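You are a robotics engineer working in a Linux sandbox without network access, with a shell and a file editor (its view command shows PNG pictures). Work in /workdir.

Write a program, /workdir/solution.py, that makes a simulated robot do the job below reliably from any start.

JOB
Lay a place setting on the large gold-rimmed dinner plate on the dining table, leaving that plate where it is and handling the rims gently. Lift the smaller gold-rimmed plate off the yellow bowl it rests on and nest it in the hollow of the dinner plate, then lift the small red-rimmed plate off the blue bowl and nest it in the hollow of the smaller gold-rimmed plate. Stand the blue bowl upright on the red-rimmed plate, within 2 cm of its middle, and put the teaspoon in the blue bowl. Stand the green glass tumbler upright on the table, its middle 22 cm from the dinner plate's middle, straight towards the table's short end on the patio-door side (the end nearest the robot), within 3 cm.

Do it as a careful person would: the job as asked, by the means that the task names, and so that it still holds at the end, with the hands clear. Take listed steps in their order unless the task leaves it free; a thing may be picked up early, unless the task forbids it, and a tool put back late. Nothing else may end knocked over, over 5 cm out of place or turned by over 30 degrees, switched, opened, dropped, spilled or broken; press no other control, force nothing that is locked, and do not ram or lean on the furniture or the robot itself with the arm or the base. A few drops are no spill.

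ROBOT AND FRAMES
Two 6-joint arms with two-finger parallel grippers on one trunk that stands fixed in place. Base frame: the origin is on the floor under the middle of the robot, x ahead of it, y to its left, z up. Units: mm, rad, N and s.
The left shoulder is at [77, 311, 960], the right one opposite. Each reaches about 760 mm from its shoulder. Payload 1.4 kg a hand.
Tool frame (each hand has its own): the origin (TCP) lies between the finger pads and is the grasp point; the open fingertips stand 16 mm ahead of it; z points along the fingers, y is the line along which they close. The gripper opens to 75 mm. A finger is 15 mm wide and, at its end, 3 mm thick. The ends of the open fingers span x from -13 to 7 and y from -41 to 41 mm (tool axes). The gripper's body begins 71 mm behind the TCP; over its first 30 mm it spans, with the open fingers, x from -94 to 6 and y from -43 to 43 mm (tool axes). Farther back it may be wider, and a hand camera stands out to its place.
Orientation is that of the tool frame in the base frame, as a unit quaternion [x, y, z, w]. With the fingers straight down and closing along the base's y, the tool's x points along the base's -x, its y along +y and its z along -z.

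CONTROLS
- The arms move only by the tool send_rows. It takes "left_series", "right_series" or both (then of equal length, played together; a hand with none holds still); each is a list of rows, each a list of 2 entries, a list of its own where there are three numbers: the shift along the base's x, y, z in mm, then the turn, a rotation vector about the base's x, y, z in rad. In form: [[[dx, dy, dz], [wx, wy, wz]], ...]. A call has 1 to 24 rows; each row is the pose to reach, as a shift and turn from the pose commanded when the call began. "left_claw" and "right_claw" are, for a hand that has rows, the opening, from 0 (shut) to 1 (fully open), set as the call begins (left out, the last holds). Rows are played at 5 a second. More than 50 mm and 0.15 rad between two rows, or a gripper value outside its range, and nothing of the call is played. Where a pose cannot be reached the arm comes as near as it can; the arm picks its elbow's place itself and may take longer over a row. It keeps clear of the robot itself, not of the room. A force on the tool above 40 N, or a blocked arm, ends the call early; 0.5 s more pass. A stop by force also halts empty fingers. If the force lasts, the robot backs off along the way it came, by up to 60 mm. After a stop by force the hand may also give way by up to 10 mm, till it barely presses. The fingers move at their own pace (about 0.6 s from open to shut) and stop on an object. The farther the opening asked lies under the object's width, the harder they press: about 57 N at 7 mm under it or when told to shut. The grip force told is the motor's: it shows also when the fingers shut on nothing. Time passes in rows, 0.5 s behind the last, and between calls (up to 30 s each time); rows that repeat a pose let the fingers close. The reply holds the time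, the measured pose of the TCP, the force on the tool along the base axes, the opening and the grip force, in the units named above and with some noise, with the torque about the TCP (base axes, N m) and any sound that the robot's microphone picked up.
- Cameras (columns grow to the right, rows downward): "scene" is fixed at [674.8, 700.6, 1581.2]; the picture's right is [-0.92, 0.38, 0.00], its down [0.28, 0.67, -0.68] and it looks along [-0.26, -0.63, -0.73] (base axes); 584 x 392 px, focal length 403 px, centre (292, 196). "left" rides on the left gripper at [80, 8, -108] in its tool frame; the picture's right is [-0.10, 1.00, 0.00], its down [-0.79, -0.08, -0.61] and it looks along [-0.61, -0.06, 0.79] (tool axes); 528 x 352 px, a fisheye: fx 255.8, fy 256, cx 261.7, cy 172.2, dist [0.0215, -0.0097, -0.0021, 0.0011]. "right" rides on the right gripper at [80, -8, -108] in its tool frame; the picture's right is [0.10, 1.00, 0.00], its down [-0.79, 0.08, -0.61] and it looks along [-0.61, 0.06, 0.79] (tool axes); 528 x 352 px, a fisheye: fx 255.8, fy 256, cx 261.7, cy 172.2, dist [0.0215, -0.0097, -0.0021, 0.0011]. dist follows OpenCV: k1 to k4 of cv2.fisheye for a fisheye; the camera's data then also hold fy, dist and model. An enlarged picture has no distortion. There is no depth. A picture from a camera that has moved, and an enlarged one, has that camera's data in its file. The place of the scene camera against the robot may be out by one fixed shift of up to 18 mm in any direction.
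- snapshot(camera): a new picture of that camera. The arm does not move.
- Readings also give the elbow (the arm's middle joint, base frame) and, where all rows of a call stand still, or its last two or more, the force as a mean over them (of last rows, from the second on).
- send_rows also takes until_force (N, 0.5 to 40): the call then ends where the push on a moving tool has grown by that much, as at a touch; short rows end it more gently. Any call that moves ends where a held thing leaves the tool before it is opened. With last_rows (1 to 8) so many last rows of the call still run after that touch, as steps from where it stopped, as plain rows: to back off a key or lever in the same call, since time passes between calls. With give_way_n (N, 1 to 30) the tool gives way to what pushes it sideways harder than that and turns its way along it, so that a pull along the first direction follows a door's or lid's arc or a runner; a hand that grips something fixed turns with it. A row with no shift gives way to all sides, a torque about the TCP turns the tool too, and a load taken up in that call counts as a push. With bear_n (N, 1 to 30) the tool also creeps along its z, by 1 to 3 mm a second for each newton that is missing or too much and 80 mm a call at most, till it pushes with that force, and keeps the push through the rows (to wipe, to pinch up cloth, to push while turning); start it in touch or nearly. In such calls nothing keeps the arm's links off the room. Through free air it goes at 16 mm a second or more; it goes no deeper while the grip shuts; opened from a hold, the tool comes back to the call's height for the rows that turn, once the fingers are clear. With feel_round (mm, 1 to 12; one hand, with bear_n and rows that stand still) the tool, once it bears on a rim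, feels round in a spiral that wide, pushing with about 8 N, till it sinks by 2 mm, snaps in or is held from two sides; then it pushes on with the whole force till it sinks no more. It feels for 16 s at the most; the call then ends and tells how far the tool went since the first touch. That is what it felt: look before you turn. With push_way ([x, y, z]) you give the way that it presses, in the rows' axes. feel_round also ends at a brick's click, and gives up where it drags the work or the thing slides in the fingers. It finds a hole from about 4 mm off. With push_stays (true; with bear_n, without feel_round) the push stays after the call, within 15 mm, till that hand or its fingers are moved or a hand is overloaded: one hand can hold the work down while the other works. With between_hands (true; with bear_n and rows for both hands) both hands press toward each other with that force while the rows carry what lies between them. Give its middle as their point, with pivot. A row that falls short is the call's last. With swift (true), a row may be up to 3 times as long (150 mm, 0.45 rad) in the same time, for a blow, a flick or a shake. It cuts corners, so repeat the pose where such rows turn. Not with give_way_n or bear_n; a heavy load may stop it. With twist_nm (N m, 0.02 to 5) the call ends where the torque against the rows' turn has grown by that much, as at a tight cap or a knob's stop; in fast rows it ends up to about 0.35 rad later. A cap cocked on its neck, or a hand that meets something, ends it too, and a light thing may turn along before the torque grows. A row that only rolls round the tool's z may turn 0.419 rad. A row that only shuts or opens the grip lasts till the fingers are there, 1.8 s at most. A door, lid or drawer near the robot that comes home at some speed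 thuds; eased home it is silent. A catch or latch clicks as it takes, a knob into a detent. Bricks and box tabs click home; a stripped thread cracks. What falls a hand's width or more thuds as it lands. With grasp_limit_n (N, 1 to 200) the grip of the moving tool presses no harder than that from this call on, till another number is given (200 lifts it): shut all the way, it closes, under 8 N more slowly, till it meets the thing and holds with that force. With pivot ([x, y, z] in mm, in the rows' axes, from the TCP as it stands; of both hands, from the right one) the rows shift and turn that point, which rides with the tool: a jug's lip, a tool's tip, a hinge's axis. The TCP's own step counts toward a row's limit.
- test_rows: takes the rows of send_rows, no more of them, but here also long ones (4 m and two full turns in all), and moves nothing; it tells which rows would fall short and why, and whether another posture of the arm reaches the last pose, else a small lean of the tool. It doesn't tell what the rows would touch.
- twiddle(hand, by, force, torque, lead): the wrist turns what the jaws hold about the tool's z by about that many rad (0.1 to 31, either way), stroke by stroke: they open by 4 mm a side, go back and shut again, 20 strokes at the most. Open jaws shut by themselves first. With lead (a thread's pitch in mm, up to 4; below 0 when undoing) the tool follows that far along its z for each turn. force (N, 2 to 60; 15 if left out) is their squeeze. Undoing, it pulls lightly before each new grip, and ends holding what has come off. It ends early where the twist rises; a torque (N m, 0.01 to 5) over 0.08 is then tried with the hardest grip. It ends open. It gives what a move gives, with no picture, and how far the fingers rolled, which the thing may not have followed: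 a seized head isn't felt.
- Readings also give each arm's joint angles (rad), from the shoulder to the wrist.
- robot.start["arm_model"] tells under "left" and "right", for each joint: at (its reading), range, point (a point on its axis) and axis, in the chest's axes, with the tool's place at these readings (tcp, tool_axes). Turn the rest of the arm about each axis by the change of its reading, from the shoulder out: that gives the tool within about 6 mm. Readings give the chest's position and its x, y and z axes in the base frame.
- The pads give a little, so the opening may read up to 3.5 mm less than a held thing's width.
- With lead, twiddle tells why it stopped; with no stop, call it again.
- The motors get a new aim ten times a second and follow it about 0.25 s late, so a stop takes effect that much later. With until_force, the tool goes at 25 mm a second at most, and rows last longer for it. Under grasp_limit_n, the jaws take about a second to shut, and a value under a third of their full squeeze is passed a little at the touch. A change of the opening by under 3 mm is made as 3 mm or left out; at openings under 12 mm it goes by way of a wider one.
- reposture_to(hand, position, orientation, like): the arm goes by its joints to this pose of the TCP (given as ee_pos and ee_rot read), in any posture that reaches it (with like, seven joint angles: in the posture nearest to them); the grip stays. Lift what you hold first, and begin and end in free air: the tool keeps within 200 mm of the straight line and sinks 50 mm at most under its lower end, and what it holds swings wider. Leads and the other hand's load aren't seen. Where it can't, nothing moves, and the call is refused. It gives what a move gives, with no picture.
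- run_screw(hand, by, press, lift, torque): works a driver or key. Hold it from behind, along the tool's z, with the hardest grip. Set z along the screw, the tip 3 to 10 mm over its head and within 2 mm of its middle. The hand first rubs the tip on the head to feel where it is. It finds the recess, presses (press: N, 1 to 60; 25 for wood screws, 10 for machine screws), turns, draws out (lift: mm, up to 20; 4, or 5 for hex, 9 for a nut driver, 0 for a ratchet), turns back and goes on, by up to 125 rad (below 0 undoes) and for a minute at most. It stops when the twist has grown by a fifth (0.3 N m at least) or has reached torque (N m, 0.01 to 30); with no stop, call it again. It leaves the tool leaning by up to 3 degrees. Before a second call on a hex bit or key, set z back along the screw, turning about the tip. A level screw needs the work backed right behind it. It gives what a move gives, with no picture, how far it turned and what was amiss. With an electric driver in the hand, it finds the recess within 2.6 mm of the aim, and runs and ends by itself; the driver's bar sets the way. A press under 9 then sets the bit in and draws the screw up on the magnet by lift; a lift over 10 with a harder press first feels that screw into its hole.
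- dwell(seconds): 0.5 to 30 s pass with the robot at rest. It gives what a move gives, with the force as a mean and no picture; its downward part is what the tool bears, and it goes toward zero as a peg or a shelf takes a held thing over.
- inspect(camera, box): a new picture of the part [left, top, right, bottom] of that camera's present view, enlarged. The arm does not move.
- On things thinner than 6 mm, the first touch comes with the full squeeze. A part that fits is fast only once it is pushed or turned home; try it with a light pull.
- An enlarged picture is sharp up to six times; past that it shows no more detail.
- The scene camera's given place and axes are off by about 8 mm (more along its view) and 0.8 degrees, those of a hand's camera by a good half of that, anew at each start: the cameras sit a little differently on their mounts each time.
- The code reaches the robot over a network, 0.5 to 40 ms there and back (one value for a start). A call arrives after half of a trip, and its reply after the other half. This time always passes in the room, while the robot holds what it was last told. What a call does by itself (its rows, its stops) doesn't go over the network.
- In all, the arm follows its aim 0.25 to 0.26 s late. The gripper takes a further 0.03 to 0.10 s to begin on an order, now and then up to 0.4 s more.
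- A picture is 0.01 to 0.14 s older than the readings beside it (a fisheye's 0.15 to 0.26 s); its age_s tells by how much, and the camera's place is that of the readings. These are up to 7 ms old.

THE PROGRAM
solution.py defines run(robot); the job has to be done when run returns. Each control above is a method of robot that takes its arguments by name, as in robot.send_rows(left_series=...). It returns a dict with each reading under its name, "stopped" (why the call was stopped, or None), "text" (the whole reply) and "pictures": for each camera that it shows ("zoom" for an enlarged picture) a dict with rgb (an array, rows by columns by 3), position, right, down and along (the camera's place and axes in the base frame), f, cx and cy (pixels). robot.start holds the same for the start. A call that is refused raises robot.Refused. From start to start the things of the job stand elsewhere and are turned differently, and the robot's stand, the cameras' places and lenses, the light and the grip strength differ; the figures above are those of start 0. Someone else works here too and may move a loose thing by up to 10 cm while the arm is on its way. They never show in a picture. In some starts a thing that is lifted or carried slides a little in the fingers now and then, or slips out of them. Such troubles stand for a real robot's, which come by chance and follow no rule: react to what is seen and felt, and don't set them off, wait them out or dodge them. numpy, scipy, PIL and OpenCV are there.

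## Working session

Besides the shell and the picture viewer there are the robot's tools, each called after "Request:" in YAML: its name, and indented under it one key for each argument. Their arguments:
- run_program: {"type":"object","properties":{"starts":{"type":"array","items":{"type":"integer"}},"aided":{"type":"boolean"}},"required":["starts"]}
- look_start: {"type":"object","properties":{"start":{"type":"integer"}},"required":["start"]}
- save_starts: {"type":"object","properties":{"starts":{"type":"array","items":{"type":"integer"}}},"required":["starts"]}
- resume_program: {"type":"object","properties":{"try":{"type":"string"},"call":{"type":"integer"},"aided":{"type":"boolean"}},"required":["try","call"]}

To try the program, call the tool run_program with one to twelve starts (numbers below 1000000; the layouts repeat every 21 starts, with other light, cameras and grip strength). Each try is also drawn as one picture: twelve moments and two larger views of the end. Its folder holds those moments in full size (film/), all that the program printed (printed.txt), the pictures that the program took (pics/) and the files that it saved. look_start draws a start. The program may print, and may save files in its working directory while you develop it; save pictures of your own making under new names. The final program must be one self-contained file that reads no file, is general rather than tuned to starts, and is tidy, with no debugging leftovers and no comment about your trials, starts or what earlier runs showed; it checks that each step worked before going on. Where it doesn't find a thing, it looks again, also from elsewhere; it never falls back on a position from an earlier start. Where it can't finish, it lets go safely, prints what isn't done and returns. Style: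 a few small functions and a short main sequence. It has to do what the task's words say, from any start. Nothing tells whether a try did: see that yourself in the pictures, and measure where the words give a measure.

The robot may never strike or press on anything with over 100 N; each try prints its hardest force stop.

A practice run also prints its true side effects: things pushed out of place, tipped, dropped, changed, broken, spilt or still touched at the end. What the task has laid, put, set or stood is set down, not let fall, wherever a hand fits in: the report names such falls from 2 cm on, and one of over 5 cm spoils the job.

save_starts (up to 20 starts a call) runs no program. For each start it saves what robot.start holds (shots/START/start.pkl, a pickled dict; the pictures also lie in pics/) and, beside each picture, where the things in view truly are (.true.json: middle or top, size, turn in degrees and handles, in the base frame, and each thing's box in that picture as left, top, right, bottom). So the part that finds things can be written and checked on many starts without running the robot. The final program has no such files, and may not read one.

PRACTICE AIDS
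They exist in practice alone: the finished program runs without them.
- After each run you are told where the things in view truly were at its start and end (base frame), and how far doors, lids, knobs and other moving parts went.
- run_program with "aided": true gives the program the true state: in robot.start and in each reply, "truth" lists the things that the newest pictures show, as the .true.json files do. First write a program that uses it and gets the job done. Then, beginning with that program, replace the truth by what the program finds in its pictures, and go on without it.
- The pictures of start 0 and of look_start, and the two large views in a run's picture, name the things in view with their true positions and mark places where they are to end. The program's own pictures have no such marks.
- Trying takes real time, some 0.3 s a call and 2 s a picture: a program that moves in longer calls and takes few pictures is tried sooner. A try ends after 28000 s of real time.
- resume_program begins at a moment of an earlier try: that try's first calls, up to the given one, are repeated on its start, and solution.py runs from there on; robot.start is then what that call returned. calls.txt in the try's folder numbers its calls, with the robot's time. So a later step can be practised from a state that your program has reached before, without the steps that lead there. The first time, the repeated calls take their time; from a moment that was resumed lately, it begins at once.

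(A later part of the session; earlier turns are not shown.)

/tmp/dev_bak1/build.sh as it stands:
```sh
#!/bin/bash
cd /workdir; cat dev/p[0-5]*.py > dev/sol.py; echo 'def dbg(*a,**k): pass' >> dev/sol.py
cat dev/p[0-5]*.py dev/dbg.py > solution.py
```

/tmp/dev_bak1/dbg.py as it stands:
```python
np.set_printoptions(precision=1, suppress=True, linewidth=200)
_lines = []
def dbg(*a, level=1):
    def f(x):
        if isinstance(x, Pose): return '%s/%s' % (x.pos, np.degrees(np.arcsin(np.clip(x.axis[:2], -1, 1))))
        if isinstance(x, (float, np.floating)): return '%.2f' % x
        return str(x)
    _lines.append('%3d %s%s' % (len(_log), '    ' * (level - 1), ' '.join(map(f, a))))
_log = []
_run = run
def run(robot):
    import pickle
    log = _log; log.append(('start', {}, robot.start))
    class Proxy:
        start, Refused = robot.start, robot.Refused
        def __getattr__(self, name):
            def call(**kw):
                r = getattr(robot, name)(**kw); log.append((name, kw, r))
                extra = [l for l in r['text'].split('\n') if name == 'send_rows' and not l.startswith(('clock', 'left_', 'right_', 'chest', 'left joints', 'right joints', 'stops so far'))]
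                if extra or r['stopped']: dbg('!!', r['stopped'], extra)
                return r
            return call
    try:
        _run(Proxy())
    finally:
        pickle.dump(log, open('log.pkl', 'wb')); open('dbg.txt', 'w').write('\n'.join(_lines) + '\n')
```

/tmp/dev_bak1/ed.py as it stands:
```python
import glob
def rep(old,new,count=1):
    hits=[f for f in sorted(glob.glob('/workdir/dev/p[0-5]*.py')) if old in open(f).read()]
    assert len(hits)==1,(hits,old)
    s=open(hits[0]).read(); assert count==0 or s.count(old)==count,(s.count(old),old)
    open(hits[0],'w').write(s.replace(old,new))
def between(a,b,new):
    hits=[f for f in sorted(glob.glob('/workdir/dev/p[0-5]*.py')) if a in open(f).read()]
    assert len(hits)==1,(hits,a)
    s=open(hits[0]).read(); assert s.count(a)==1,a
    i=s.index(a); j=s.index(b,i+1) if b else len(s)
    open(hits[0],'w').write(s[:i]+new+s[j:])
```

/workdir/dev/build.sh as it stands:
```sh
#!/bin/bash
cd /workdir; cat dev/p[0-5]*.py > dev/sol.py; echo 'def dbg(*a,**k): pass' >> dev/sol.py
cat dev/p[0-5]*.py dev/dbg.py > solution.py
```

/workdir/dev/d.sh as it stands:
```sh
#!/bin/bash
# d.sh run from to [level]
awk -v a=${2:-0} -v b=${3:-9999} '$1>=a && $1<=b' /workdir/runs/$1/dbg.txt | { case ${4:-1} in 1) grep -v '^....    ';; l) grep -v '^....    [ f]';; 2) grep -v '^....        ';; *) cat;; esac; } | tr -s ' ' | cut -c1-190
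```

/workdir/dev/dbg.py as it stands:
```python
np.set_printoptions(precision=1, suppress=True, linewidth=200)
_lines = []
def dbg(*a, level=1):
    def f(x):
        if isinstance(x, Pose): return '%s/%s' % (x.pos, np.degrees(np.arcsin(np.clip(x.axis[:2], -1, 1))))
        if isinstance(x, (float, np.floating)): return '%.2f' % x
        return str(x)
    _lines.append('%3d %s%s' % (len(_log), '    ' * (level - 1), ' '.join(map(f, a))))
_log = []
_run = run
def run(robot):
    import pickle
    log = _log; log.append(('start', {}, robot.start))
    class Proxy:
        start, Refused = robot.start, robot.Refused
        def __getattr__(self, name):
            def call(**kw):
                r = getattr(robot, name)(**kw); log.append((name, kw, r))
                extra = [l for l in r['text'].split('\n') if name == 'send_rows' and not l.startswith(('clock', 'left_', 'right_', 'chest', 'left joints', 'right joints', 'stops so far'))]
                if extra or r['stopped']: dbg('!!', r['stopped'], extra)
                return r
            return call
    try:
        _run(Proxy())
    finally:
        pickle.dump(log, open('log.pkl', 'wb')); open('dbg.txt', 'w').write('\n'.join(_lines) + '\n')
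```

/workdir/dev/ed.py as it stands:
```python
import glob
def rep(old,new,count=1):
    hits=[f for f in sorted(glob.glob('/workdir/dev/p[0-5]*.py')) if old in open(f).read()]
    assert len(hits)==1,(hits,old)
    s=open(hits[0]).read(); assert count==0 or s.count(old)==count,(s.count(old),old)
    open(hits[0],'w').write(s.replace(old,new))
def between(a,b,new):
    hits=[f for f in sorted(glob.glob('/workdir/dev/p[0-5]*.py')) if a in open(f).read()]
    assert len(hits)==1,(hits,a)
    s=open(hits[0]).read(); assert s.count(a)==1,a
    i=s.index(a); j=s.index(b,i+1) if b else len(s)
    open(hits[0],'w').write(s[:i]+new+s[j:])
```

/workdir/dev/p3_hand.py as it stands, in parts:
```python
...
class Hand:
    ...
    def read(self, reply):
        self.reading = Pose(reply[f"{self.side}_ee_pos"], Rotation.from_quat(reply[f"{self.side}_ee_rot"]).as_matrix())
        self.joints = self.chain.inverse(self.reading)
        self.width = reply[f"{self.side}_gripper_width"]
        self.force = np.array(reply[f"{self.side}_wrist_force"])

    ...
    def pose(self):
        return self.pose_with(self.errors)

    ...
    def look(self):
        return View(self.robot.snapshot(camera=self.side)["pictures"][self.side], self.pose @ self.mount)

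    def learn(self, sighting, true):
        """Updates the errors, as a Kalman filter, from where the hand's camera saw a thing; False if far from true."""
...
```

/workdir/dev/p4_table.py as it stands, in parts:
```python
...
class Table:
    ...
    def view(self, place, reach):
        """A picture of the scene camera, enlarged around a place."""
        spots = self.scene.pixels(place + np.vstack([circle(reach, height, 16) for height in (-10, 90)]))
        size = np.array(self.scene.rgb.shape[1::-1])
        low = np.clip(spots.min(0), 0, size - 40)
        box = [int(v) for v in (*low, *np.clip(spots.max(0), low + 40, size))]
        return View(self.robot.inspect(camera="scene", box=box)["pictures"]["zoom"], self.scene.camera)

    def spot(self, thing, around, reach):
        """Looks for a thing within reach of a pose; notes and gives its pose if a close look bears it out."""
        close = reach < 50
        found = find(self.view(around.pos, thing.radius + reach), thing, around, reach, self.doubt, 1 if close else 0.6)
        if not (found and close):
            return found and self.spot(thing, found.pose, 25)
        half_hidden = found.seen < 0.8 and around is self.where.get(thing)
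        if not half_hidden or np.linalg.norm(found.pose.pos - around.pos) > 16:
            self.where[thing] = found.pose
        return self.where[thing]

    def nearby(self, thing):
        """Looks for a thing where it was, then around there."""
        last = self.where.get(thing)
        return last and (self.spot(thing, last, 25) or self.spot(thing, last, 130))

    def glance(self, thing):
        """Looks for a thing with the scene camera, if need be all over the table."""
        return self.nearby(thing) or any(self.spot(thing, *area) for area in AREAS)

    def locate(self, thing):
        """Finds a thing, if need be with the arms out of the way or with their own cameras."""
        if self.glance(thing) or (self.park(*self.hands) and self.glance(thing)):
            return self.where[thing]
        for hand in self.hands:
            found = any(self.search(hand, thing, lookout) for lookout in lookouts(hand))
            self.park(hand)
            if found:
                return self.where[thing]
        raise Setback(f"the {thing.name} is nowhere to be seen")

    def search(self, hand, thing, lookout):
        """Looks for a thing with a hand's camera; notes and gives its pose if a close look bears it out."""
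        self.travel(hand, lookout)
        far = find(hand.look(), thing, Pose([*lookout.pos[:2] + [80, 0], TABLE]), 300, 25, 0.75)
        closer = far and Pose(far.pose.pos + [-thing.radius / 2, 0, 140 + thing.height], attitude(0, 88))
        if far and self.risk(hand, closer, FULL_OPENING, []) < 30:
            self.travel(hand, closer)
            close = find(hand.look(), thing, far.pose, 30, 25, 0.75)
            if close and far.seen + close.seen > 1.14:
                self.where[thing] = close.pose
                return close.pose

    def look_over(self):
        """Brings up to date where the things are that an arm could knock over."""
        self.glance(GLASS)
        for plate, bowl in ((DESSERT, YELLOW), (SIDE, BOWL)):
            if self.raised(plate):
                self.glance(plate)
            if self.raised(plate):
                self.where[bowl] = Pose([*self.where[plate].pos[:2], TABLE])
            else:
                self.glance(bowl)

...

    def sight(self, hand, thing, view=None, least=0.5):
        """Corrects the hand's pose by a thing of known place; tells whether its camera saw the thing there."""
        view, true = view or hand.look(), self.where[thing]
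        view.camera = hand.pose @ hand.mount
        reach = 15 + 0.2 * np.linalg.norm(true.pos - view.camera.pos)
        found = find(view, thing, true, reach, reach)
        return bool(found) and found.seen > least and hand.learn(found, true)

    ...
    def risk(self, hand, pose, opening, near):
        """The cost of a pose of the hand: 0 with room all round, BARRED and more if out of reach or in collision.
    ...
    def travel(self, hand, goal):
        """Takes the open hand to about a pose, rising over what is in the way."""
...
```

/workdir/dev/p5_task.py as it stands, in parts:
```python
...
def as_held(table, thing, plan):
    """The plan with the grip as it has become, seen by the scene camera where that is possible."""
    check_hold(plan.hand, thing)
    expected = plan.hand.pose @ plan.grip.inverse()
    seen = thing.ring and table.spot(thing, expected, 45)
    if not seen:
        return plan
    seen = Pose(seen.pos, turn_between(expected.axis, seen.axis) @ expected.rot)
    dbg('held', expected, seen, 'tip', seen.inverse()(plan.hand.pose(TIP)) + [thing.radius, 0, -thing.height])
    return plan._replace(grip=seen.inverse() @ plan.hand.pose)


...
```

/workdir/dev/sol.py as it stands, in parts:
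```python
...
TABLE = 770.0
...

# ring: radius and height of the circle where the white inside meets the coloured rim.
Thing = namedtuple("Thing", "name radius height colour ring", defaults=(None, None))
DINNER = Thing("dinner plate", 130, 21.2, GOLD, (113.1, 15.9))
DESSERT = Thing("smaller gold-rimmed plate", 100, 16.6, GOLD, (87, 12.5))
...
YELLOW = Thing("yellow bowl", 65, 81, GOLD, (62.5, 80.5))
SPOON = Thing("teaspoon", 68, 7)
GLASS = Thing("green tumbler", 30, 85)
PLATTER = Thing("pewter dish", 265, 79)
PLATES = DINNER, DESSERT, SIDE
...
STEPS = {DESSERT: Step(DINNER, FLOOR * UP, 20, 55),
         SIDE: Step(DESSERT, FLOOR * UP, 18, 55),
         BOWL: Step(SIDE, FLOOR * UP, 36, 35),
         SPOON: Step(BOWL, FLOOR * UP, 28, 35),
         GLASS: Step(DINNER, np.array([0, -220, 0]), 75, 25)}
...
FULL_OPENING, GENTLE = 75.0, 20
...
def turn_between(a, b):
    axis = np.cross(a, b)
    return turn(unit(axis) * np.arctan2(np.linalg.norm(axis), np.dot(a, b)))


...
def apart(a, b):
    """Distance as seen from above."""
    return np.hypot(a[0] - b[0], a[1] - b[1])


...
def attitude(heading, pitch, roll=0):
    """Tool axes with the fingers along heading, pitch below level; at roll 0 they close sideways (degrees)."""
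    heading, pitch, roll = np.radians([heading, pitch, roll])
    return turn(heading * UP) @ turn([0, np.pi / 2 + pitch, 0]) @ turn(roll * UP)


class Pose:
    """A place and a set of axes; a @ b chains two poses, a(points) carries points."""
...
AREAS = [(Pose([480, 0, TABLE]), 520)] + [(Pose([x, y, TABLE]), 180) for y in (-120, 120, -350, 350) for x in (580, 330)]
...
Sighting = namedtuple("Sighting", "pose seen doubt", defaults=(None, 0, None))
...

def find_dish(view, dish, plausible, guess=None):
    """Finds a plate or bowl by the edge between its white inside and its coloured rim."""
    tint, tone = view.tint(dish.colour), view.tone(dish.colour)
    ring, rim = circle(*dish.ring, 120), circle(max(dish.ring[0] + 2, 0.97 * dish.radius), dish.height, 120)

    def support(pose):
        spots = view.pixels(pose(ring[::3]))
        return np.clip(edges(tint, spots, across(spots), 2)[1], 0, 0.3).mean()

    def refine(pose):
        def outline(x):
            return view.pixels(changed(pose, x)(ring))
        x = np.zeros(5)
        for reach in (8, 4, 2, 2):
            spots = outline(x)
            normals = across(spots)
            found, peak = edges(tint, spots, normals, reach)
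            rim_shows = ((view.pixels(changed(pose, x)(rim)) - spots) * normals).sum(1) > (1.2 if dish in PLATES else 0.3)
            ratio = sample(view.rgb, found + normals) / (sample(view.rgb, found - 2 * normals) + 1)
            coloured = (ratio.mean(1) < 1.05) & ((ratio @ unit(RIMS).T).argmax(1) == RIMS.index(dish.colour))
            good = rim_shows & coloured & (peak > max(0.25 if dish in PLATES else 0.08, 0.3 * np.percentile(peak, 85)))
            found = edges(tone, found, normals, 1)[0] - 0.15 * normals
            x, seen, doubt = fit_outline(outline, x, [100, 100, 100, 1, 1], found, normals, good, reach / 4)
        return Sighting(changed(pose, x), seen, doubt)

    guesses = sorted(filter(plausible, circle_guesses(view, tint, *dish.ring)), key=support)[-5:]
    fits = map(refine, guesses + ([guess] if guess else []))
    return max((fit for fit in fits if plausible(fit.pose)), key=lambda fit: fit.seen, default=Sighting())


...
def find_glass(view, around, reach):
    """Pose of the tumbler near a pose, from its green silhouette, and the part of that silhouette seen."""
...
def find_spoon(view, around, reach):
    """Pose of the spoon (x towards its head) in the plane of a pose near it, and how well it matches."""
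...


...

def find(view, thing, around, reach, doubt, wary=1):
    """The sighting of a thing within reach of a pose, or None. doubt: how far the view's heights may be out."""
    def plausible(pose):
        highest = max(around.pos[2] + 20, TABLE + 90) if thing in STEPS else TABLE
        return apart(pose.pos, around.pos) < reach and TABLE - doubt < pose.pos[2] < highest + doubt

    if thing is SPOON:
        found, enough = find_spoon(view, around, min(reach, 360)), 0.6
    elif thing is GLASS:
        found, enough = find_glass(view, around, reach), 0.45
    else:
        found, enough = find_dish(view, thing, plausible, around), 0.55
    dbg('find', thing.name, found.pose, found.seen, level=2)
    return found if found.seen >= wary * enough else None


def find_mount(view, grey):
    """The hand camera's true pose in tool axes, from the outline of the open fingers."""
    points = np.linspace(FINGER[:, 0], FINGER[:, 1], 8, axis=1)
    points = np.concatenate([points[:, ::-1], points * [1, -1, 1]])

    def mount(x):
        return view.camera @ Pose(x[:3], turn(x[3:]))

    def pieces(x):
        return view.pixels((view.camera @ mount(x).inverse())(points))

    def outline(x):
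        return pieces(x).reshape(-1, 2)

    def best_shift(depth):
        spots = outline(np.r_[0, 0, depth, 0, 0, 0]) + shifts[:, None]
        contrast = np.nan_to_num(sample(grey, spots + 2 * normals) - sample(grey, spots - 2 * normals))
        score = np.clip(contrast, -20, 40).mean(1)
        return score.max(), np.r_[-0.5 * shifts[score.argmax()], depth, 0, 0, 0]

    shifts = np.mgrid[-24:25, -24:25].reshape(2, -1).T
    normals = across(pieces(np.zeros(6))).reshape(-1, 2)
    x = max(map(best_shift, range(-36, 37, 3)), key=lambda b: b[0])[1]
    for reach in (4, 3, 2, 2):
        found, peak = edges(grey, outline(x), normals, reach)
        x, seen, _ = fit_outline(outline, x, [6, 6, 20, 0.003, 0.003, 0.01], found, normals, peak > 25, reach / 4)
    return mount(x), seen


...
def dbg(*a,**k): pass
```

View /workdir/dev/a.png

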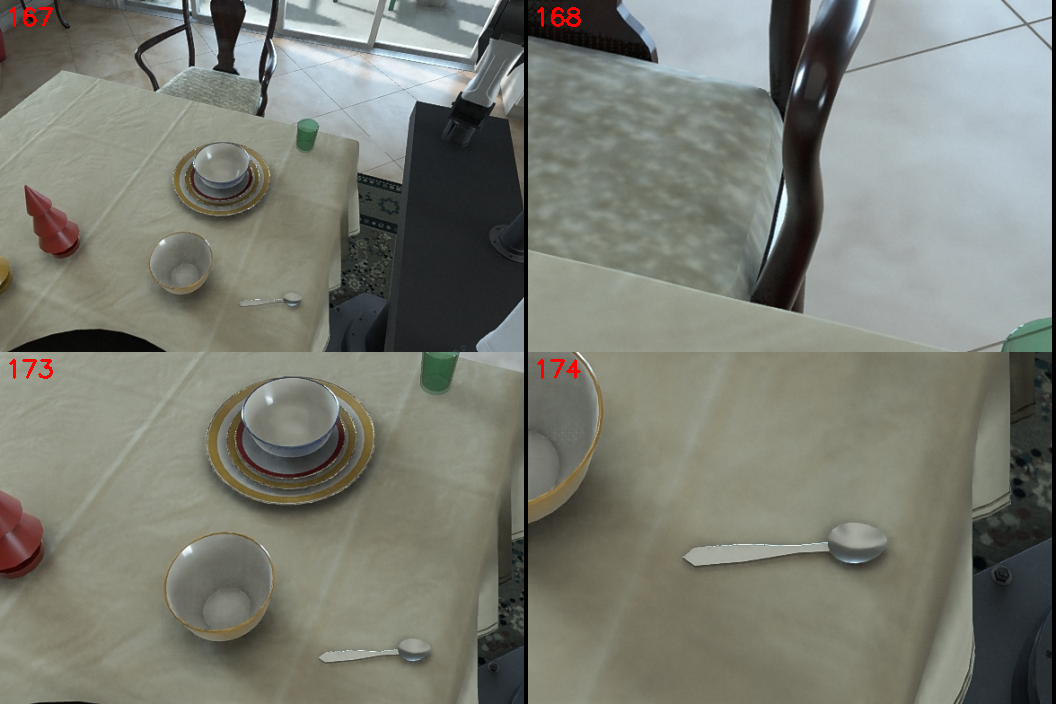

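```bash
cd /workdir; cat > dev/held.py <<'E'
import sys,glob,re,numpy as np
n=0
for run in sorted(sum((glob.glob('runs/'+a+'*') for a in sys.argv[1:]),[])):
    try: L=open(run+'/dbg.txt').read().split('\n')
    except: continue
    cur=None; o=[]; n+=1
    for l in L+['0 PLAN x left']:
        m=re.match(r'\s*(\d+) PLAN (\S+).* (left|right)',l)
        if m:
            if cur and len(T)>0:
                T=np.array(T); d=np.abs(np.diff(T,axis=0)).max() if len(T)>1 else 0
                if d>6 or np.ptp(W)>0.7 or max(A)>5: o.append(f"{cur[:4]} tips {np.round(T[:,:2]).astype(int).tolist()} w {W} ang {np.round(A).astype(int).tolist()}")
            elif cur and W and np.ptp(W)>0.7: o.append(f"{cur[:4]} w {W}")
            cur=m[2]; T=[]; W=[]; A=[]
        m=re.match(r'\s*\d+ held \[.*?\]/\[(.*?)\] \[.*?\]/\[(.*?)\] tip \[(.*?)\]',l)
        if m: T.append(np.array(m[3].split(),float)); A.append(np.linalg.norm(np.array(m[1].split(),float)-np.array(m[2].split(),float)))
        m=re.match(r'\s*\d+ (shut|lift|over|low) .* w (\S+)',l)
        if m: W.append(float(m[2]))
    if o: print(run[5:].replace('start',''),' | '.join(o).replace(', ',','))
print(n)
E
python3 dev/held.py 010 011 012 013 014 015 016 018 019 020 021
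```

```text
013_0 blue tips [[13,1],[12,4],[13,5]] w [6.9,2.4,2.4,2.4] ang [4,1,0]
013_4 blue tips [[-7,7],[-18,27]] w [7.8,2.9,2.9,2.9] ang [12,1]
013_43 blue w [5.9,0.0] | blue w [5.9,0.0] | blue w [8.6,0.0]
013_45 blue w [6.5,0.0] | blue w [4.4,0.0]
013_48 blue tips [[16,5],[15,6],[15,4]] w [7.6,6.8,6.8,6.8] ang [5,0,0]
013_49 blue tips [[16,8],[12,9],[12,6]] w [9.0,2.3,2.3,2.3] ang [5,1,1]
013_52 red- tips [[17,4],[8,4],[9,2]] w [2.9,2.9,3.2,3.2] ang [1,8,0] | blue tips [[14,4]] w [6.8,2.5] ang [4] | blue w [5.0,0.0] | blue w [7.9,0.0]
013_54 blue w [6.5,0.0] | blue w [6.5,0.0] | blue w [7.2,0.0]
014_0 smal tips [[26,1],[24,-4],[23,-4]] w [4.2,4.2,4.2,3.3] ang [1,1,3] | teas w [10.8,0.0]
014_20 blue tips [[10,-4],[10,-1],[11,-3]] w [8.6,6.2,6.2,6.2] ang [1,1,0] | teas w [10.1,7.7,7.7,7.7] | gree w [57.0,56.1,55.4,55.4]
014_4 blue tips [[13,-18],[9,-15],[11,-17]] w [7.3,2.7,2.7,2.7] ang [1,4,0] | gree w [56.8,54.5,54.5,54.5]
014_43 teas w [8.6,7.8,7.8,7.8]
014_45 teas w [11.7,7.7,7.7,7.7] | gree w [56.6,54.6,54.6,54.6]
014_48 red- tips [[14,-6],[14,-5],[15,-6]] w [2.9,2.5,2.5,2.5] ang [6,0,0] | blue tips [[14,2],[15,1],[15,2]] w [6.0,4.3,4.3,4.3] ang [1,1,0] | teas w [11.2,7.3,7.3,7.3]
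014_49 blue tips [[15,3],[13,5],[13,2]] w [6.6,3.5,3.5,3.5] ang [2,1,0] | gree w [56.9,55.4,55.4,55.4]
014_51 smal tips [[26,3],[31,2],[29,1]] w [4.2,4.2,4.2,3.3] ang [1,1,2] | blue tips [[13,5],[10,6],[14,6]] w [6.8,2.6,2.6,2.6] ang [1,0,1] | teas w [9.7,7.9,7.9,7.9]
014_54 teas w [10.3,7.6,7.6,7.6]
015_56 smal tips [[-18,24]] w [7.6,4.6,5.2,4.9] ang [28] | red- tips [[12,-10],[15,-8],[11,-10],[13,-7]] w [2.7,2.5,2.5,2.5,2.5] ang [9,1,1,0]
015_57 smal tips [[17,-1],[17,-2],[16,-2]] w [8.8,10.0,9.0,8.4] ang [18,2,7] | smal tips [[18,-6],[18,-6],[14,-7]] w [6.4,8.0,8.0,7.0] ang [18,0,4] | red- tips [[20,-3],[13,-9],[14,-6]] w [2.8,2.8,3.6,3.6] ang [7,13,0]
015_58 smal tips [[12,7],[14,6],[10,8]] w [7.3,7.9,8.1,6.6] ang [14,0,1]
015_60 smal tips [[21,-4],[21,-2],[21,-1]] w [7.8,8.0,8.0,7.9] ang [10,0,0] | smal tips [[20,2],[22,2],[22,3]] w [8.4,8.6,8.6,8.4] ang [5,1,1] | smal tips [[18,-3],[21,-1],[21,0]] w [8.2,8.1,8.1,8.0] ang [6,1,0]
015_9 smal tips [[23,-3],[24,-2],[24,-2]] w [8.6,7.9,7.9,7.9] ang [7,0,0] | red- tips [[10,-1],[11,-1],[12,0]] w [2.2,2.2,2.2,2.2] ang [7,0,0]
016_65 red- tips [[17,5],[16,7],[16,6]] w [2.6,2.6,2.6,3.0] ang [1,2,0]
016_68 red- tips [[15,5],[16,5],[15,6]] w [2.9,2.9,2.9,2.9] ang [5,1,0]
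016_71 blue tips [[9,-10],[10,-7],[10,-8]] w [8.4,2.4,2.4,2.4] ang [10,3,0] | gree w [53.7,53.7,52.8,52.8]
016_74 red- tips [[16,-1],[7,2],[9,-2]] w [2.5,2.5,2.3,2.3] ang [3,4,0] | gree w [55.7,57.3,57.3,57.3]
016_76 smal tips [[27,1],[20,1],[22,3]] w [2.9,2.9,2.9,2.9] ang [2,0,0]
016_77 red- tips [[14,-3],[15,-5],[16,-7]] w [2.6,2.6,2.6,2.6] ang [5,0,0]
016_81 smal tips [[26,2],[20,8],[21,7]] w [3.0,3.0,3.0,3.0] ang [2,1,1] | red- tips [[13,2],[9,4],[10,5]] w [3.5,2.8,2.5,2.5] ang [4,2,0]
016_9 blue tips [[11,-2],[6,1],[12,-3]] w [2.5,2.5,2.5,2.5] ang [2,1,2]
018_84 blue tips [[12,12],[12,14],[12,15]] w [6.0,6.0,4.5,4.5] ang [1,2,0]
018_85 red- tips [[17,2],[17,6],[17,8]] w [2.5,2.5,2.5,2.5] ang [2,2,0]
018_86 blue tips [[11,7],[12,7],[12,8]] w [8.4,8.4,7.7,7.7] ang [1,2,0]
018_90 red- tips [[15,-4],[14,-2],[15,-2]] w [2.9,2.9,2.9,2.9] ang [5,0,0]
019_88 smal tips [[27,1],[26,1],[33,8]] w [2.9,2.9,2.9,2.9] ang [5,1,41]
019_93 smal tips [[25,1],[23,1],[24,2]] w [4.0,4.3,3.3,3.3] ang [1,2,0]
020_96 smal tips [[21,3],[15,5],[17,4]] w [2.9,2.9,2.7,2.7] ang [2,0,0]
020_97 blue tips [[12,0],[15,0],[15,0]] w [3.5,3.5,2.6,2.6] ang [1,1,0]
020_99 blue tips [[12,6],[12,4],[12,2]] w [2.6,2.6,2.6,2.6] ang [2,1,0]
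021_108 red- tips [[15,-2],[11,4],[7,5]] w [3.5,3.2,2.8,2.3] ang [3,3,2]
021_110 smal tips [[29,-3],[29,-5],[22,-2]] w [2.9,2.9,3.1,2.9] ang [5,0,1]
021_111 red- tips [[13,-5],[11,-5],[14,-6]] w [2.4,2.4,2.6,2.6] ang [5,0,0]
021_114 blue tips [[11,10],[12,9],[12,11]] w [2.6,2.6,2.5,2.5] ang [3,1,0]
021_116 red- tips [[19,-3],[18,-3]] w [2.5,2.5,2.5,2.5] ang [2,0]
80
```

```bash
cd /workdir/dev; python3 - <<'E'
from ed import *
between('''    def spot(self, thing, around, reach):''','''    def locate(self, thing):''','''    def spot(self, thing, around, reach):
        """The scene camera's sighting of a thing within reach of a pose, if a close look bears it out."""
        close = reach < 50
        found = find(self.view(around.pos, thing.radius + reach), thing, around, reach, self.doubt)
        if found.seen > thing.enough * (1 if close else 0.6):
            return found if close else self.spot(thing, found.pose, 25)

    def nearby(self, thing):
        """Looks for a thing where it was, then around there; notes and gives its pose if it shows."""
        last = self.where.get(thing)
        found = last and (self.spot(thing, last, 25) or self.spot(thing, last, 130))
        if found:
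            covered = thing in PLATES and found.seen < 0.8 and apart(found.pose.pos, last.pos) < 22
            self.where[thing] = last if covered else found.pose
            return self.where[thing]

    def glance(self, thing):
        """Looks for a thing with the scene camera, if need be for the best match all over the table."""
        if self.nearby(thing):
            return True
        best = 0
        for found in filter(None, (self.spot(thing, *area) for area in AREAS if best < 0.72)):
            if found.seen > best:
                self.where[thing], best = found.pose, found.seen
        return best > 0

''')
between('''    def search(self, hand, thing, lookout):''','''    def look_over(self):''','''    def search(self, hand, thing, lookout):
        """Looks for a thing with a hand's camera, from afar and if it can from close by; tells whether it is there."""
        self.travel(hand, lookout)
        far = close = find(hand.look(), thing, Pose([*lookout.pos[:2] + [80, 0], TABLE]), 300, 25)
        if far.seen < 0.75 * thing.enough:
            return False
        closer, enough = Pose(far.pose.pos + [-thing.radius / 2, 0, 140 + thing.height], attitude(0, 88)), 0.75
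        if self.risk(hand, closer, FULL_OPENING, []) < 30:
            self.travel(hand, closer)
            close, enough = find(hand.look(), thing, far.pose, 30, 25), 0.57
        if far.seen + close.seen > 2 * enough:
            self.where[thing] = close.pose
            return True

''')
rep('''    def sight(self, hand, thing, view=None, least=0.5):''','''    def sight(self, hand, thing, view=None, enough=0.54):''')
rep('''        return bool(found) and found.seen > least and hand.learn(found, true)''','''        return found.seen > enough and hand.learn(found, true)''')
between('''def find(view, thing, around, reach, doubt, wary=1):''','''def find_mount(''','''def find(view, thing, around, reach, doubt):
    """The best match for a thing within reach of a pose. doubt: how far the view's heights may be out."""
    def plausible(pose):
        highest = max(around.pos[2] + 20, TABLE + 90) if thing in STEPS else TABLE
        return apart(pose.pos, around.pos) < reach and TABLE - doubt < pose.pos[2] < highest + doubt

    if thing is SPOON:
        found = find_spoon(view, around, min(reach, 360))
    elif thing is GLASS:
        found = find_glass(view, around, reach)
    else:
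        found = find_dish(view, thing, plausible, around)
    dbg('find', thing.name, found.pose, found.seen, level=2)
    return found


''')
rep('''    seen = thing.ring and table.spot(thing, expected, 45)
    if not seen:
        return plan
    seen = Pose(seen.pos, turn_between(expected.axis, seen.axis) @ expected.rot)
''','''    found = thing.ring and table.spot(thing, expected, 45)
    if not found:
        return plan
    seen = Pose(found.pose.pos, turn_between(expected.axis, found.pose.axis) @ expected.rot)
''')
rep('''# ring: radius and height of the circle where the white inside meets the coloured rim.
Thing = namedtuple("Thing", "name radius height colour ring", defaults=(None, None))''','''# ring: radius and height of the circle where the white inside meets the coloured rim.
# enough: how much of its outline a picture must show for the thing to count as seen.
Thing = namedtuple("Thing", "name radius height colour ring enough", defaults=(None, None, 0.55))''')
rep('Thing("teaspoon", 68, 7)','Thing("teaspoon", 68, 7, enough=0.6)')
rep('Thing("green tumbler", 30, 85)','Thing("green tumbler", 30, 85, enough=0.45)')
E
grep -n "table.where\|self.where" p4_table.py p5_task.py | cut -c1-170; bash ../dev/d.sh 019_start88 48 66 2
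```

```text
p4_table.py:10:        self.where, self.doubt, self.empty_bowl = {}, 45, None
p4_table.py:29:        last = self.where.get(thing)
p4_table.py:33:            self.where[thing] = last if covered else found.pose
p4_table.py:34:            return self.where[thing]
p4_table.py:43:                self.where[thing], best = found.pose, found.seen
p4_table.py:49:            return self.where[thing]
p4_table.py:54:                return self.where[thing]
p4_table.py:68:            self.where[thing] = close.pose
p4_table.py:78:                self.where[bowl] = Pose([*self.where[plate].pos[:2], TABLE])
p4_table.py:87:        return plate in self.where and self.where[plate].pos[2] > TABLE + 45
p4_table.py:91:        view, true = view or hand.look(), self.where[thing]
p4_table.py:105:        self.where = {DINNER: level @ dinner,
p4_table.py:107:        dbg('platter', self.where[PLATTER])
p4_table.py:134:        for thing, pose in self.where.items():
p5_task.py:48:        out = np.linalg.norm((points - table.where[larger].pos)[:, :2], axis=1) / larger.radius
p5_task.py:49:        ground = np.maximum(ground, table.where[larger].pos[2] + np.interp(out, [0.6, 1, 1.3], [FLOOR, larger.height, -FLOOR]))
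p5_task.py:129:    pose, plans = table.where[thing], []
p5_task.py:156:    return table.where[step.base].pos + step.offset
p5_task.py:188:    last, now = table.where[thing], table.nearby(thing)
p5_task.py:327:            table.where[thing] = plan.rest if thing is not SPOON else table.where[thing]
p5_task.py:334:            del table.where[thing]
 49 at dessert [ 530 220 859 0 -180] tip [450.6 232.3 858.5] pitch 17.85 w 20.00 F [-3.8 -0.3 5.4]
 52 shut dessert [531 215 862 3 179] tip [453.9 228.8 860.5] pitch 16.99 w 2.90 F [-2.4 1.2 1.7]
 55 lift dessert [526 222 902 10 179] tip [449.3 234.1 894.2] pitch 11.16 w 2.90 F [ 0.5 0.5 -6.6]
 56 find smaller gold-rimmed plate [522.1 246.3 894. ]/[-6.8 -6.8] 0.95
 56 held [524.4 243.2 896.3]/[-6.6 -2. ] [522.1 246.3 894. ]/[-6.8 -6.8] tip [27. 1.4 -6.4]
 58 over dessert [523 -73 898 7 140] tip [454.5 -13.6 894.9] pitch 11.83 w 2.90 F [-1.1 3.9 -3.1]
 59 find dinner plate [518.8 -57.5 770.3]/[-0.1 0. ] 0.59
 60 find smaller gold-rimmed plate [519.7 -50.7 889.7]/[-6.2 2.5] 0.96
 60 held [518.2 -50.7 893.8]/[-6.5 3. ] [519.7 -50.7 889.7]/[-6.2 2.5] tip [26. 0.8 -2.8]
 62 low dessert [521 -84 804 7 139] tip [455.6 -21.9 818.3] pitch 25.06 w 2.90 F [-2.1 2.6 -1.2]
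 63 find smaller gold-rimmed plate [513. -61. 797.7]/[46.3 0.3] 0.96
 63 held [517.4 -58.6 796.1]/[ 5.5 -3.5] [513. -61. 797.7]/[46.3 0.3] tip [ 33.3 8.1 -43.7]
```

```bash
cd /workdir/dev; python3 - <<'E'
from ed import *
rep('def find_dish(view, dish, plausible, guess=None):','def find_dish(view, dish, around, plausible):')
rep('find_dish(view, thing, plausible, around)','find_dish(view, thing, around, plausible)')
rep('''    fits = map(refine, guesses + ([guess] if guess else []))
    return max((fit for fit in fits if plausible(fit.pose)), key=lambda fit: fit.seen, default=Sighting())
''','''    fits = [fit for fit in map(refine, guesses + [around]) if plausible(fit.pose)]
    return max(fits, key=lambda fit: fit.seen - 0.2 * np.linalg.norm(fit.pose.axis - around.axis), default=Sighting())
''')
E
bash build.sh
```

```text
(no output)
```

Request:
run_program:
  starts: [119,120,121,122,123,124,125,126,127,128,129,130]

```text
start 119: the program ran to its end; ended at 310 s after 218 calls; force stops 0; side effects: none; picture: runs/022_start119/film.png
truly, at the start (base frame, mm): gold rimmed dessert plate middle [480.0, 271.0, 859.0], turned -180.0 degrees; gold rimmed dinner plate middle [551.0, 23.0, 781.0], turned 180.0 degrees; holiday side plate middle [480.0, -259.0, 834.0], turned -180.0 degrees; blue cereal bowl middle [480.0, -260.0, 802.0], turned -180.0 degrees; green juice tumbler middle [233.0, -41.0, 813.0], turned -136.0 degrees; teaspoon middle [288.0, 180.0, 773.0], turned -177.0 degrees; pewter centerpiece dish middle [470.0, 700.0, 810.0], turned -180.0 degrees; yellow latte bowl middle [480.0, 270.0, 810.0], turned -180.0 degrees
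truly, at the end (base frame, mm): gold rimmed dessert plate middle [550.0, 25.0, 782.0], turned 168.0 degrees; gold rimmed dinner plate middle [551.0, 23.0, 781.0], turned -180.0 degrees; holiday side plate middle [551.0, 24.0, 785.0], turned -179.0 degrees; blue cereal bowl middle [550.0, 25.0, 813.0], turned -173.0 degrees; green juice tumbler middle [551.0, -195.0, 813.0], turned -151.0 degrees; dining table top [740.0, 775.0, 770.0], turned -180.0 degrees; teaspoon middle [575.0, 27.0, 821.0], turned -170.0 degrees; yellow latte bowl middle [480.0, 270.0, 810.0], turned 179.0 degrees
The place is laid.

start 120: the program ran to its end; ended at 408 s after 251 calls; force stops 0; side effects: none; picture: runs/022_start120/film.png
truly, at the start (base frame, mm): gold rimmed dessert plate middle [480.0, 320.0, 859.0], turned -180.0 degrees; gold rimmed dinner plate middle [444.0, 98.0, 781.0], turned 180.0 degrees; holiday side plate middle [480.0, -209.0, 834.0], turned -180.0 degrees; blue cereal bowl middle [480.0, -210.0, 802.0], turned -180.0 degrees; green juice tumbler middle [311.0, -164.0, 813.0], turned 99.0 degrees; teaspoon middle [314.0, 296.0, 773.0], turned 34.0 degrees; pewter centerpiece dish middle [470.0, 750.0, 810.0], turned -180.0 degrees; yellow latte bowl middle [480.0, 320.0, 810.0], turned -180.0 degrees
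truly, at the end (base frame, mm): gold rimmed dessert plate middle [442.0, 97.0, 782.0], turned 160.0 degrees; gold rimmed dinner plate middle [444.0, 98.0, 781.0], turned -180.0 degrees; holiday side plate middle [443.0, 95.0, 785.0], turned -178.0 degrees; blue cereal bowl middle [443.0, 93.0, 813.0], turned -179.0 degrees; green juice tumbler middle [443.0, -120.0, 813.0], turned 99.0 degrees; teaspoon middle [440.0, 73.0, 820.0], turned 81.0 degrees
The place is laid.

start 121: the program ran to its end; ended at 312 s after 221 calls; force stops 0; side effects: none; picture: runs/022_start121/film.png
truly, at the start (base frame, mm): gold rimmed dessert plate middle [480.0, 270.0, 859.0], turned -180.0 degrees; gold rimmed dinner plate middle [520.0, 19.0, 781.0], turned 180.0 degrees; holiday side plate middle [480.0, -259.0, 834.0], turned -180.0 degrees; blue cereal bowl middle [480.0, -260.0, 802.0], turned -180.0 degrees; green juice tumbler middle [251.0, -88.0, 813.0], turned 100.0 degrees; teaspoon middle [313.0, 228.0, 773.0], turned -85.0 degrees; pewter centerpiece dish middle [470.0, 700.0, 810.0], turned -180.0 degrees; yellow latte bowl middle [480.0, 270.0, 810.0], turned -180.0 degrees
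truly, at the end (base frame, mm): gold rimmed dessert plate middle [521.0, 19.0, 782.0], turned 148.0 degrees; gold rimmed dinner plate middle [520.0, 19.0, 781.0], turned -180.0 degrees; holiday side plate middle [522.0, 19.0, 785.0], turned -179.0 degrees; blue cereal bowl middle [522.0, 18.0, 813.0], turned -177.0 degrees; green juice tumbler middle [522.0, -196.0, 813.0], turned 100.0 degrees; teaspoon middle [545.0, 21.0, 821.0], turned -171.0 degrees; yellow latte bowl middle [480.0, 270.0, 810.0], turned -180.0 degrees; pewter centerpiece dish middle [470.0, 700.0, 810.0], turned -180.0 degrees
The place is laid.

start 122: the program ran to its end; ended at 441 s after 292 calls; force stops 0; side effects: none; picture: runs/022_start122/film.png
truly, at the start (base frame, mm): gold rimmed dessert plate middle [530.0, 270.0, 859.0], turned -180.0 degrees; gold rimmed dinner plate middle [528.0, 20.0, 781.0], turned 180.0 degrees; holiday side plate middle [530.0, -259.0, 834.0], turned -180.0 degrees; blue cereal bowl middle [530.0, -260.0, 802.0], turned -180.0 degrees; green juice tumbler middle [334.0, -201.0, 813.0], turned -100.0 degrees; teaspoon middle [333.0, 272.0, 773.0], turned -1.0 degrees; yellow latte bowl middle [530.0, 270.0, 810.0], turned -180.0 degrees; pewter centerpiece dish middle [520.0, 700.0, 810.0], turned -180.0 degrees; red ceramic tree middle [830.0, 300.0, 880.0], turned -180.0 degrees
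truly, at the end (base frame, mm): gold rimmed dessert plate middle [526.0, 22.0, 782.0], turned 160.0 degrees; gold rimmed dinner plate middle [528.0, 20.0, 781.0], turned 180.0 degrees; holiday side plate middle [529.0, 20.0, 785.0], turned 172.0 degrees; blue cereal bowl middle [529.0, 21.0, 813.0], turned -180.0 degrees; green juice tumbler middle [533.0, -200.0, 813.0], turned -100.0 degrees; teaspoon middle [545.0, 36.0, 821.0], turned -124.0 degrees; yellow latte bowl middle [530.0, 270.0, 810.0], turned 180.0 degrees
Setback with the teaspoon: the teaspoon is not in the fingers
The place is laid.

start 123: the program ran to its end; ended at 317 s after 233 calls; force stops 0; side effects: none; picture: runs/022_start123/film.png
truly, at the start (base frame, mm): gold rimmed dessert plate middle [530.0, 270.0, 859.0], turned -180.0 degrees; gold rimmed dinner plate middle [522.0, 11.0, 781.0], turned 180.0 degrees; holiday side plate middle [530.0, -259.0, 834.0], turned -180.0 degrees; blue cereal bowl middle [530.0, -260.0, 802.0], turned -180.0 degrees; green juice tumbler middle [273.0, -254.0, 813.0], turned -97.0 degrees; teaspoon middle [301.0, 287.0, 773.0], turned -78.0 degrees; yellow latte bowl middle [530.0, 270.0, 810.0], turned -180.0 degrees; pewter centerpiece dish middle [520.0, 700.0, 810.0], turned -180.0 degrees; red ceramic tree middle [830.0, 300.0, 880.0], turned -180.0 degrees
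truly, at the end (base frame, mm): gold rimmed dessert plate middle [520.0, 12.0, 782.0], turned 159.0 degrees; gold rimmed dinner plate middle [522.0, 11.0, 781.0], turned -180.0 degrees; holiday side plate middle [521.0, 12.0, 785.0], turned 172.0 degrees; blue cereal bowl middle [520.0, 12.0, 813.0], turned -174.0 degrees; green juice tumbler middle [521.0, -206.0, 813.0], turned -97.0 degrees; teaspoon middle [534.0, 30.0, 821.0], turned -122.0 degrees; yellow latte bowl middle [530.0, 270.0, 810.0], turned 180.0 degrees
The place is laid.

start 124: the program ran to its end; ended at 319 s after 235 calls; force stops 0; side effects: none; picture: runs/022_start124/film.png
truly, at the start (base frame, mm): gold rimmed dessert plate middle [530.0, 320.0, 859.0], turned -180.0 degrees; gold rimmed dinner plate middle [534.0, 56.0, 781.0], turned 180.0 degrees; holiday side plate middle [530.0, -209.0, 834.0], turned -180.0 degrees; blue cereal bowl middle [530.0, -210.0, 802.0], turned -180.0 degrees; green juice tumbler middle [361.0, -172.0, 813.0], turned 174.0 degrees; teaspoon middle [329.0, 273.0, 773.0], turned -151.0 degrees; pewter centerpiece dish middle [520.0, 750.0, 810.0], turned -180.0 degrees; yellow latte bowl middle [530.0, 320.0, 810.0], turned -180.0 degrees
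truly, at the end (base frame, mm): gold rimmed dessert plate middle [532.0, 55.0, 782.0], turned 146.0 degrees; gold rimmed dinner plate middle [533.0, 56.0, 781.0], turned 180.0 degrees; holiday side plate middle [534.0, 52.0, 785.0], turned 164.0 degrees; blue cereal bowl middle [534.0, 52.0, 813.0], turned -173.0 degrees; green juice tumbler middle [532.0, -161.0, 813.0], turned 174.0 degrees; dining table top [790.0, 825.0, 770.0], turned -180.0 degrees; teaspoon middle [554.0, 60.0, 821.0], turned -152.0 degrees; yellow latte bowl middle [530.0, 320.0, 810.0], turned -180.0 degrees
The place is laid.

start 125: the program ran to its end; ended at 532 s after 359 calls; force stops 0; side effects: none; picture: runs/022_start125/film.png
truly, at the start (base frame, mm): gold rimmed dessert plate middle [580.0, 220.0, 859.0], turned -180.0 degrees; gold rimmed dinner plate middle [604.0, -78.0, 781.0], turned 180.0 degrees; holiday side plate middle [580.0, -309.0, 834.0], turned -180.0 degrees; blue cereal bowl middle [580.0, -310.0, 802.0], turned -180.0 degrees; green juice tumbler middle [331.0, -292.0, 813.0], turned 136.0 degrees; teaspoon middle [425.0, 205.0, 773.0], turned 64.0 degrees; yellow latte bowl middle [580.0, 220.0, 810.0], turned -180.0 degrees; pewter centerpiece dish middle [570.0, 650.0, 810.0], turned -180.0 degrees
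truly, at the end (base frame, mm): gold rimmed dessert plate middle [605.0, -77.0, 782.0], turned 159.0 degrees; gold rimmed dinner plate middle [605.0, -78.0, 781.0], turned -180.0 degrees; holiday side plate middle [603.0, -71.0, 785.0], turned 157.0 degrees; blue cereal bowl middle [608.0, -76.0, 813.0], turned 168.0 degrees; green juice tumbler middle [605.0, -297.0, 813.0], turned 135.0 degrees; teaspoon middle [596.0, -93.0, 821.0], turned 44.0 degrees
The place is laid.

start 126: the program ran to its end; ended at 328 s after 233 calls; force stops 0; side effects: none; picture: runs/022_start126/film.png
truly, at the start (base frame, mm): gold rimmed dessert plate middle [530.0, 320.0, 859.0], turned -180.0 degrees; gold rimmed dinner plate middle [614.0, 19.0, 781.0], turned 180.0 degrees; holiday side plate middle [530.0, -209.0, 834.0], turned -180.0 degrees; blue cereal bowl middle [530.0, -210.0, 802.0], turned -180.0 degrees; green juice tumbler middle [311.0, -146.0, 813.0], turned 94.0 degrees; teaspoon middle [357.0, 115.0, 773.0], turned -21.0 degrees; yellow latte bowl middle [530.0, 320.0, 810.0], turned -180.0 degrees; pewter centerpiece dish middle [520.0, 750.0, 810.0], turned -180.0 degrees
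truly, at the end (base frame, mm): gold rimmed dessert plate middle [611.0, 21.0, 782.0], turned 159.0 degrees; gold rimmed dinner plate middle [614.0, 19.0, 781.0], turned 180.0 degrees; holiday side plate middle [613.0, 22.0, 785.0], turned -149.0 degrees; blue cereal bowl middle [612.0, 21.0, 813.0], turned 178.0 degrees; green juice tumbler middle [613.0, -194.0, 813.0], turned 97.0 degrees; teaspoon middle [621.0, 45.0, 821.0], turned -89.0 degrees; yellow latte bowl middle [530.0, 320.0, 810.0], turned 180.0 degrees
The place is laid.

start 127: the program ran to its end; ended at 398 s after 246 calls; force stops 0; side effects: none; picture: runs/022_start127/film.png
truly, at the start (base frame, mm): gold rimmed dessert plate middle [530.0, 320.0, 859.0], turned -180.0 degrees; gold rimmed dinner plate middle [562.0, 48.0, 781.0], turned 180.0 degrees; holiday side plate middle [530.0, -209.0, 834.0], turned -180.0 degrees; blue cereal bowl middle [530.0, -210.0, 802.0], turned -180.0 degrees; green juice tumbler middle [285.0, -74.0, 813.0], turned 137.0 degrees; teaspoon middle [372.0, 268.0, 773.0], turned 51.0 degrees; pewter centerpiece dish middle [520.0, 750.0, 810.0], turned -180.0 degrees; yellow latte bowl middle [530.0, 320.0, 810.0], turned -180.0 degrees
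truly, at the end (base frame, mm): gold rimmed dessert plate middle [562.0, 49.0, 782.0], turned 167.0 degrees; gold rimmed dinner plate middle [562.0, 48.0, 781.0], turned -180.0 degrees; holiday side plate middle [564.0, 50.0, 785.0], turned -179.0 degrees; blue cereal bowl middle [561.0, 50.0, 813.0], turned -172.0 degrees; green juice tumbler middle [559.0, -173.0, 813.0], turned 137.0 degrees; teaspoon middle [559.0, 29.0, 821.0], turned 70.0 degrees
The place is laid.

start 128: the program ran to its end; ended at 307 s after 219 calls; force stops 0; side effects: none; picture: runs/022_start128/film.png
truly, at the start (base frame, mm): gold rimmed dessert plate middle [530.0, 220.0, 859.0], turned -180.0 degrees; gold rimmed dinner plate middle [582.0, -58.0, 781.0], turned 180.0 degrees; holiday side plate middle [530.0, -309.0, 834.0], turned -180.0 degrees; blue cereal bowl middle [530.0, -310.0, 802.0], turned -180.0 degrees; green juice tumbler middle [286.0, -63.0, 813.0], turned 25.0 degrees; teaspoon middle [345.0, 115.0, 773.0], turned 100.0 degrees; yellow latte bowl middle [530.0, 220.0, 810.0], turned -180.0 degrees; pewter centerpiece dish middle [520.0, 650.0, 810.0], turned -180.0 degrees; red ceramic tree middle [830.0, 250.0, 880.0], turned -180.0 degrees
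truly, at the end (base frame, mm): gold rimmed dessert plate middle [578.0, -58.0, 782.0], turned 160.0 degrees; gold rimmed dinner plate middle [582.0, -58.0, 781.0], turned 180.0 degrees; holiday side plate middle [578.0, -59.0, 785.0], turned -169.0 degrees; blue cereal bowl middle [578.0, -58.0, 813.0], turned -173.0 degrees; green juice tumbler middle [583.0, -278.0, 813.0], turned 23.0 degrees; teaspoon middle [586.0, -78.0, 821.0], turned 120.0 degrees; yellow latte bowl middle [530.0, 220.0, 810.0], turned 180.0 degrees; pewter centerpiece dish middle [520.0, 650.0, 810.0], turned -180.0 degrees
The place is laid.

start 129: the program ran to its end; ended at 292 s after 205 calls; force stops 0; side effects: none; picture: runs/022_start129/film.png
truly, at the start (base frame, mm): gold rimmed dessert plate middle [480.0, 270.0, 859.0], turned -180.0 degrees; gold rimmed dinner plate middle [443.0, 7.0, 781.0], turned 180.0 degrees; holiday side plate middle [480.0, -259.0, 834.0], turned -180.0 degrees; blue cereal bowl middle [480.0, -260.0, 802.0], turned -180.0 degrees; green juice tumbler middle [239.0, -247.0, 813.0], turned -2.0 degrees; teaspoon middle [265.0, 261.0, 773.0], turned 102.0 degrees; yellow latte bowl middle [480.0, 270.0, 810.0], turned -180.0 degrees; red ceramic tree middle [780.0, 300.0, 880.0], turned -180.0 degrees; pewter centerpiece dish middle [470.0, 700.0, 810.0], turned -180.0 degrees
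truly, at the end (base frame, mm): gold rimmed dessert plate middle [440.0, 6.0, 782.0], turned 158.0 degrees; gold rimmed dinner plate middle [443.0, 7.0, 781.0], turned 180.0 degrees; holiday side plate middle [441.0, 7.0, 785.0], turned -176.0 degrees; blue cereal bowl middle [441.0, 10.0, 813.0], turned -160.0 degrees; green juice tumbler middle [446.0, -206.0, 813.0], turned -2.0 degrees; teaspoon middle [434.0, -11.0, 821.0], turned 79.0 degrees; yellow latte bowl middle [480.0, 270.0, 810.0], turned 180.0 degrees; pewter centerpiece dish middle [470.0, 700.0, 810.0], turned -180.0 degrees
The place is laid.

start 130: the program ran to its end; ended at 289 s after 204 calls; force stops 0; side effects: none; picture: runs/022_start130/film.png
truly, at the start (base frame, mm): gold rimmed dessert plate middle [530.0, 220.0, 859.0], turned -180.0 degrees; gold rimmed dinner plate middle [523.0, -80.0, 781.0], turned 180.0 degrees; holiday side plate middle [530.0, -309.0, 834.0], turned -180.0 degrees; blue cereal bowl middle [530.0, -310.0, 802.0], turned -180.0 degrees; green juice tumbler middle [306.0, -137.0, 813.0], turned -107.0 degrees; teaspoon middle [303.0, 49.0, 773.0], turned -68.0 degrees; yellow latte bowl middle [530.0, 220.0, 810.0], turned -180.0 degrees; pewter centerpiece dish middle [520.0, 650.0, 810.0], turned -180.0 degrees; red ceramic tree middle [830.0, 250.0, 880.0], turned -180.0 degrees
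truly, at the end (base frame, mm): gold rimmed dessert plate middle [522.0, -81.0, 782.0], turned 142.0 degrees; gold rimmed dinner plate middle [523.0, -80.0, 781.0], turned 180.0 degrees; holiday side plate middle [524.0, -83.0, 785.0], turned -161.0 degrees; blue cereal bowl middle [525.0, -82.0, 813.0], turned 177.0 degrees; green juice tumbler middle [524.0, -296.0, 813.0], turned -107.0 degrees; teaspoon middle [536.0, -60.0, 822.0], turned -96.0 degrees; yellow latte bowl middle [530.0, 220.0, 810.0], turned -180.0 degrees; pewter centerpiece dish middle [520.0, 650.0, 810.0], turned -180.0 degrees
The place is laid.
```

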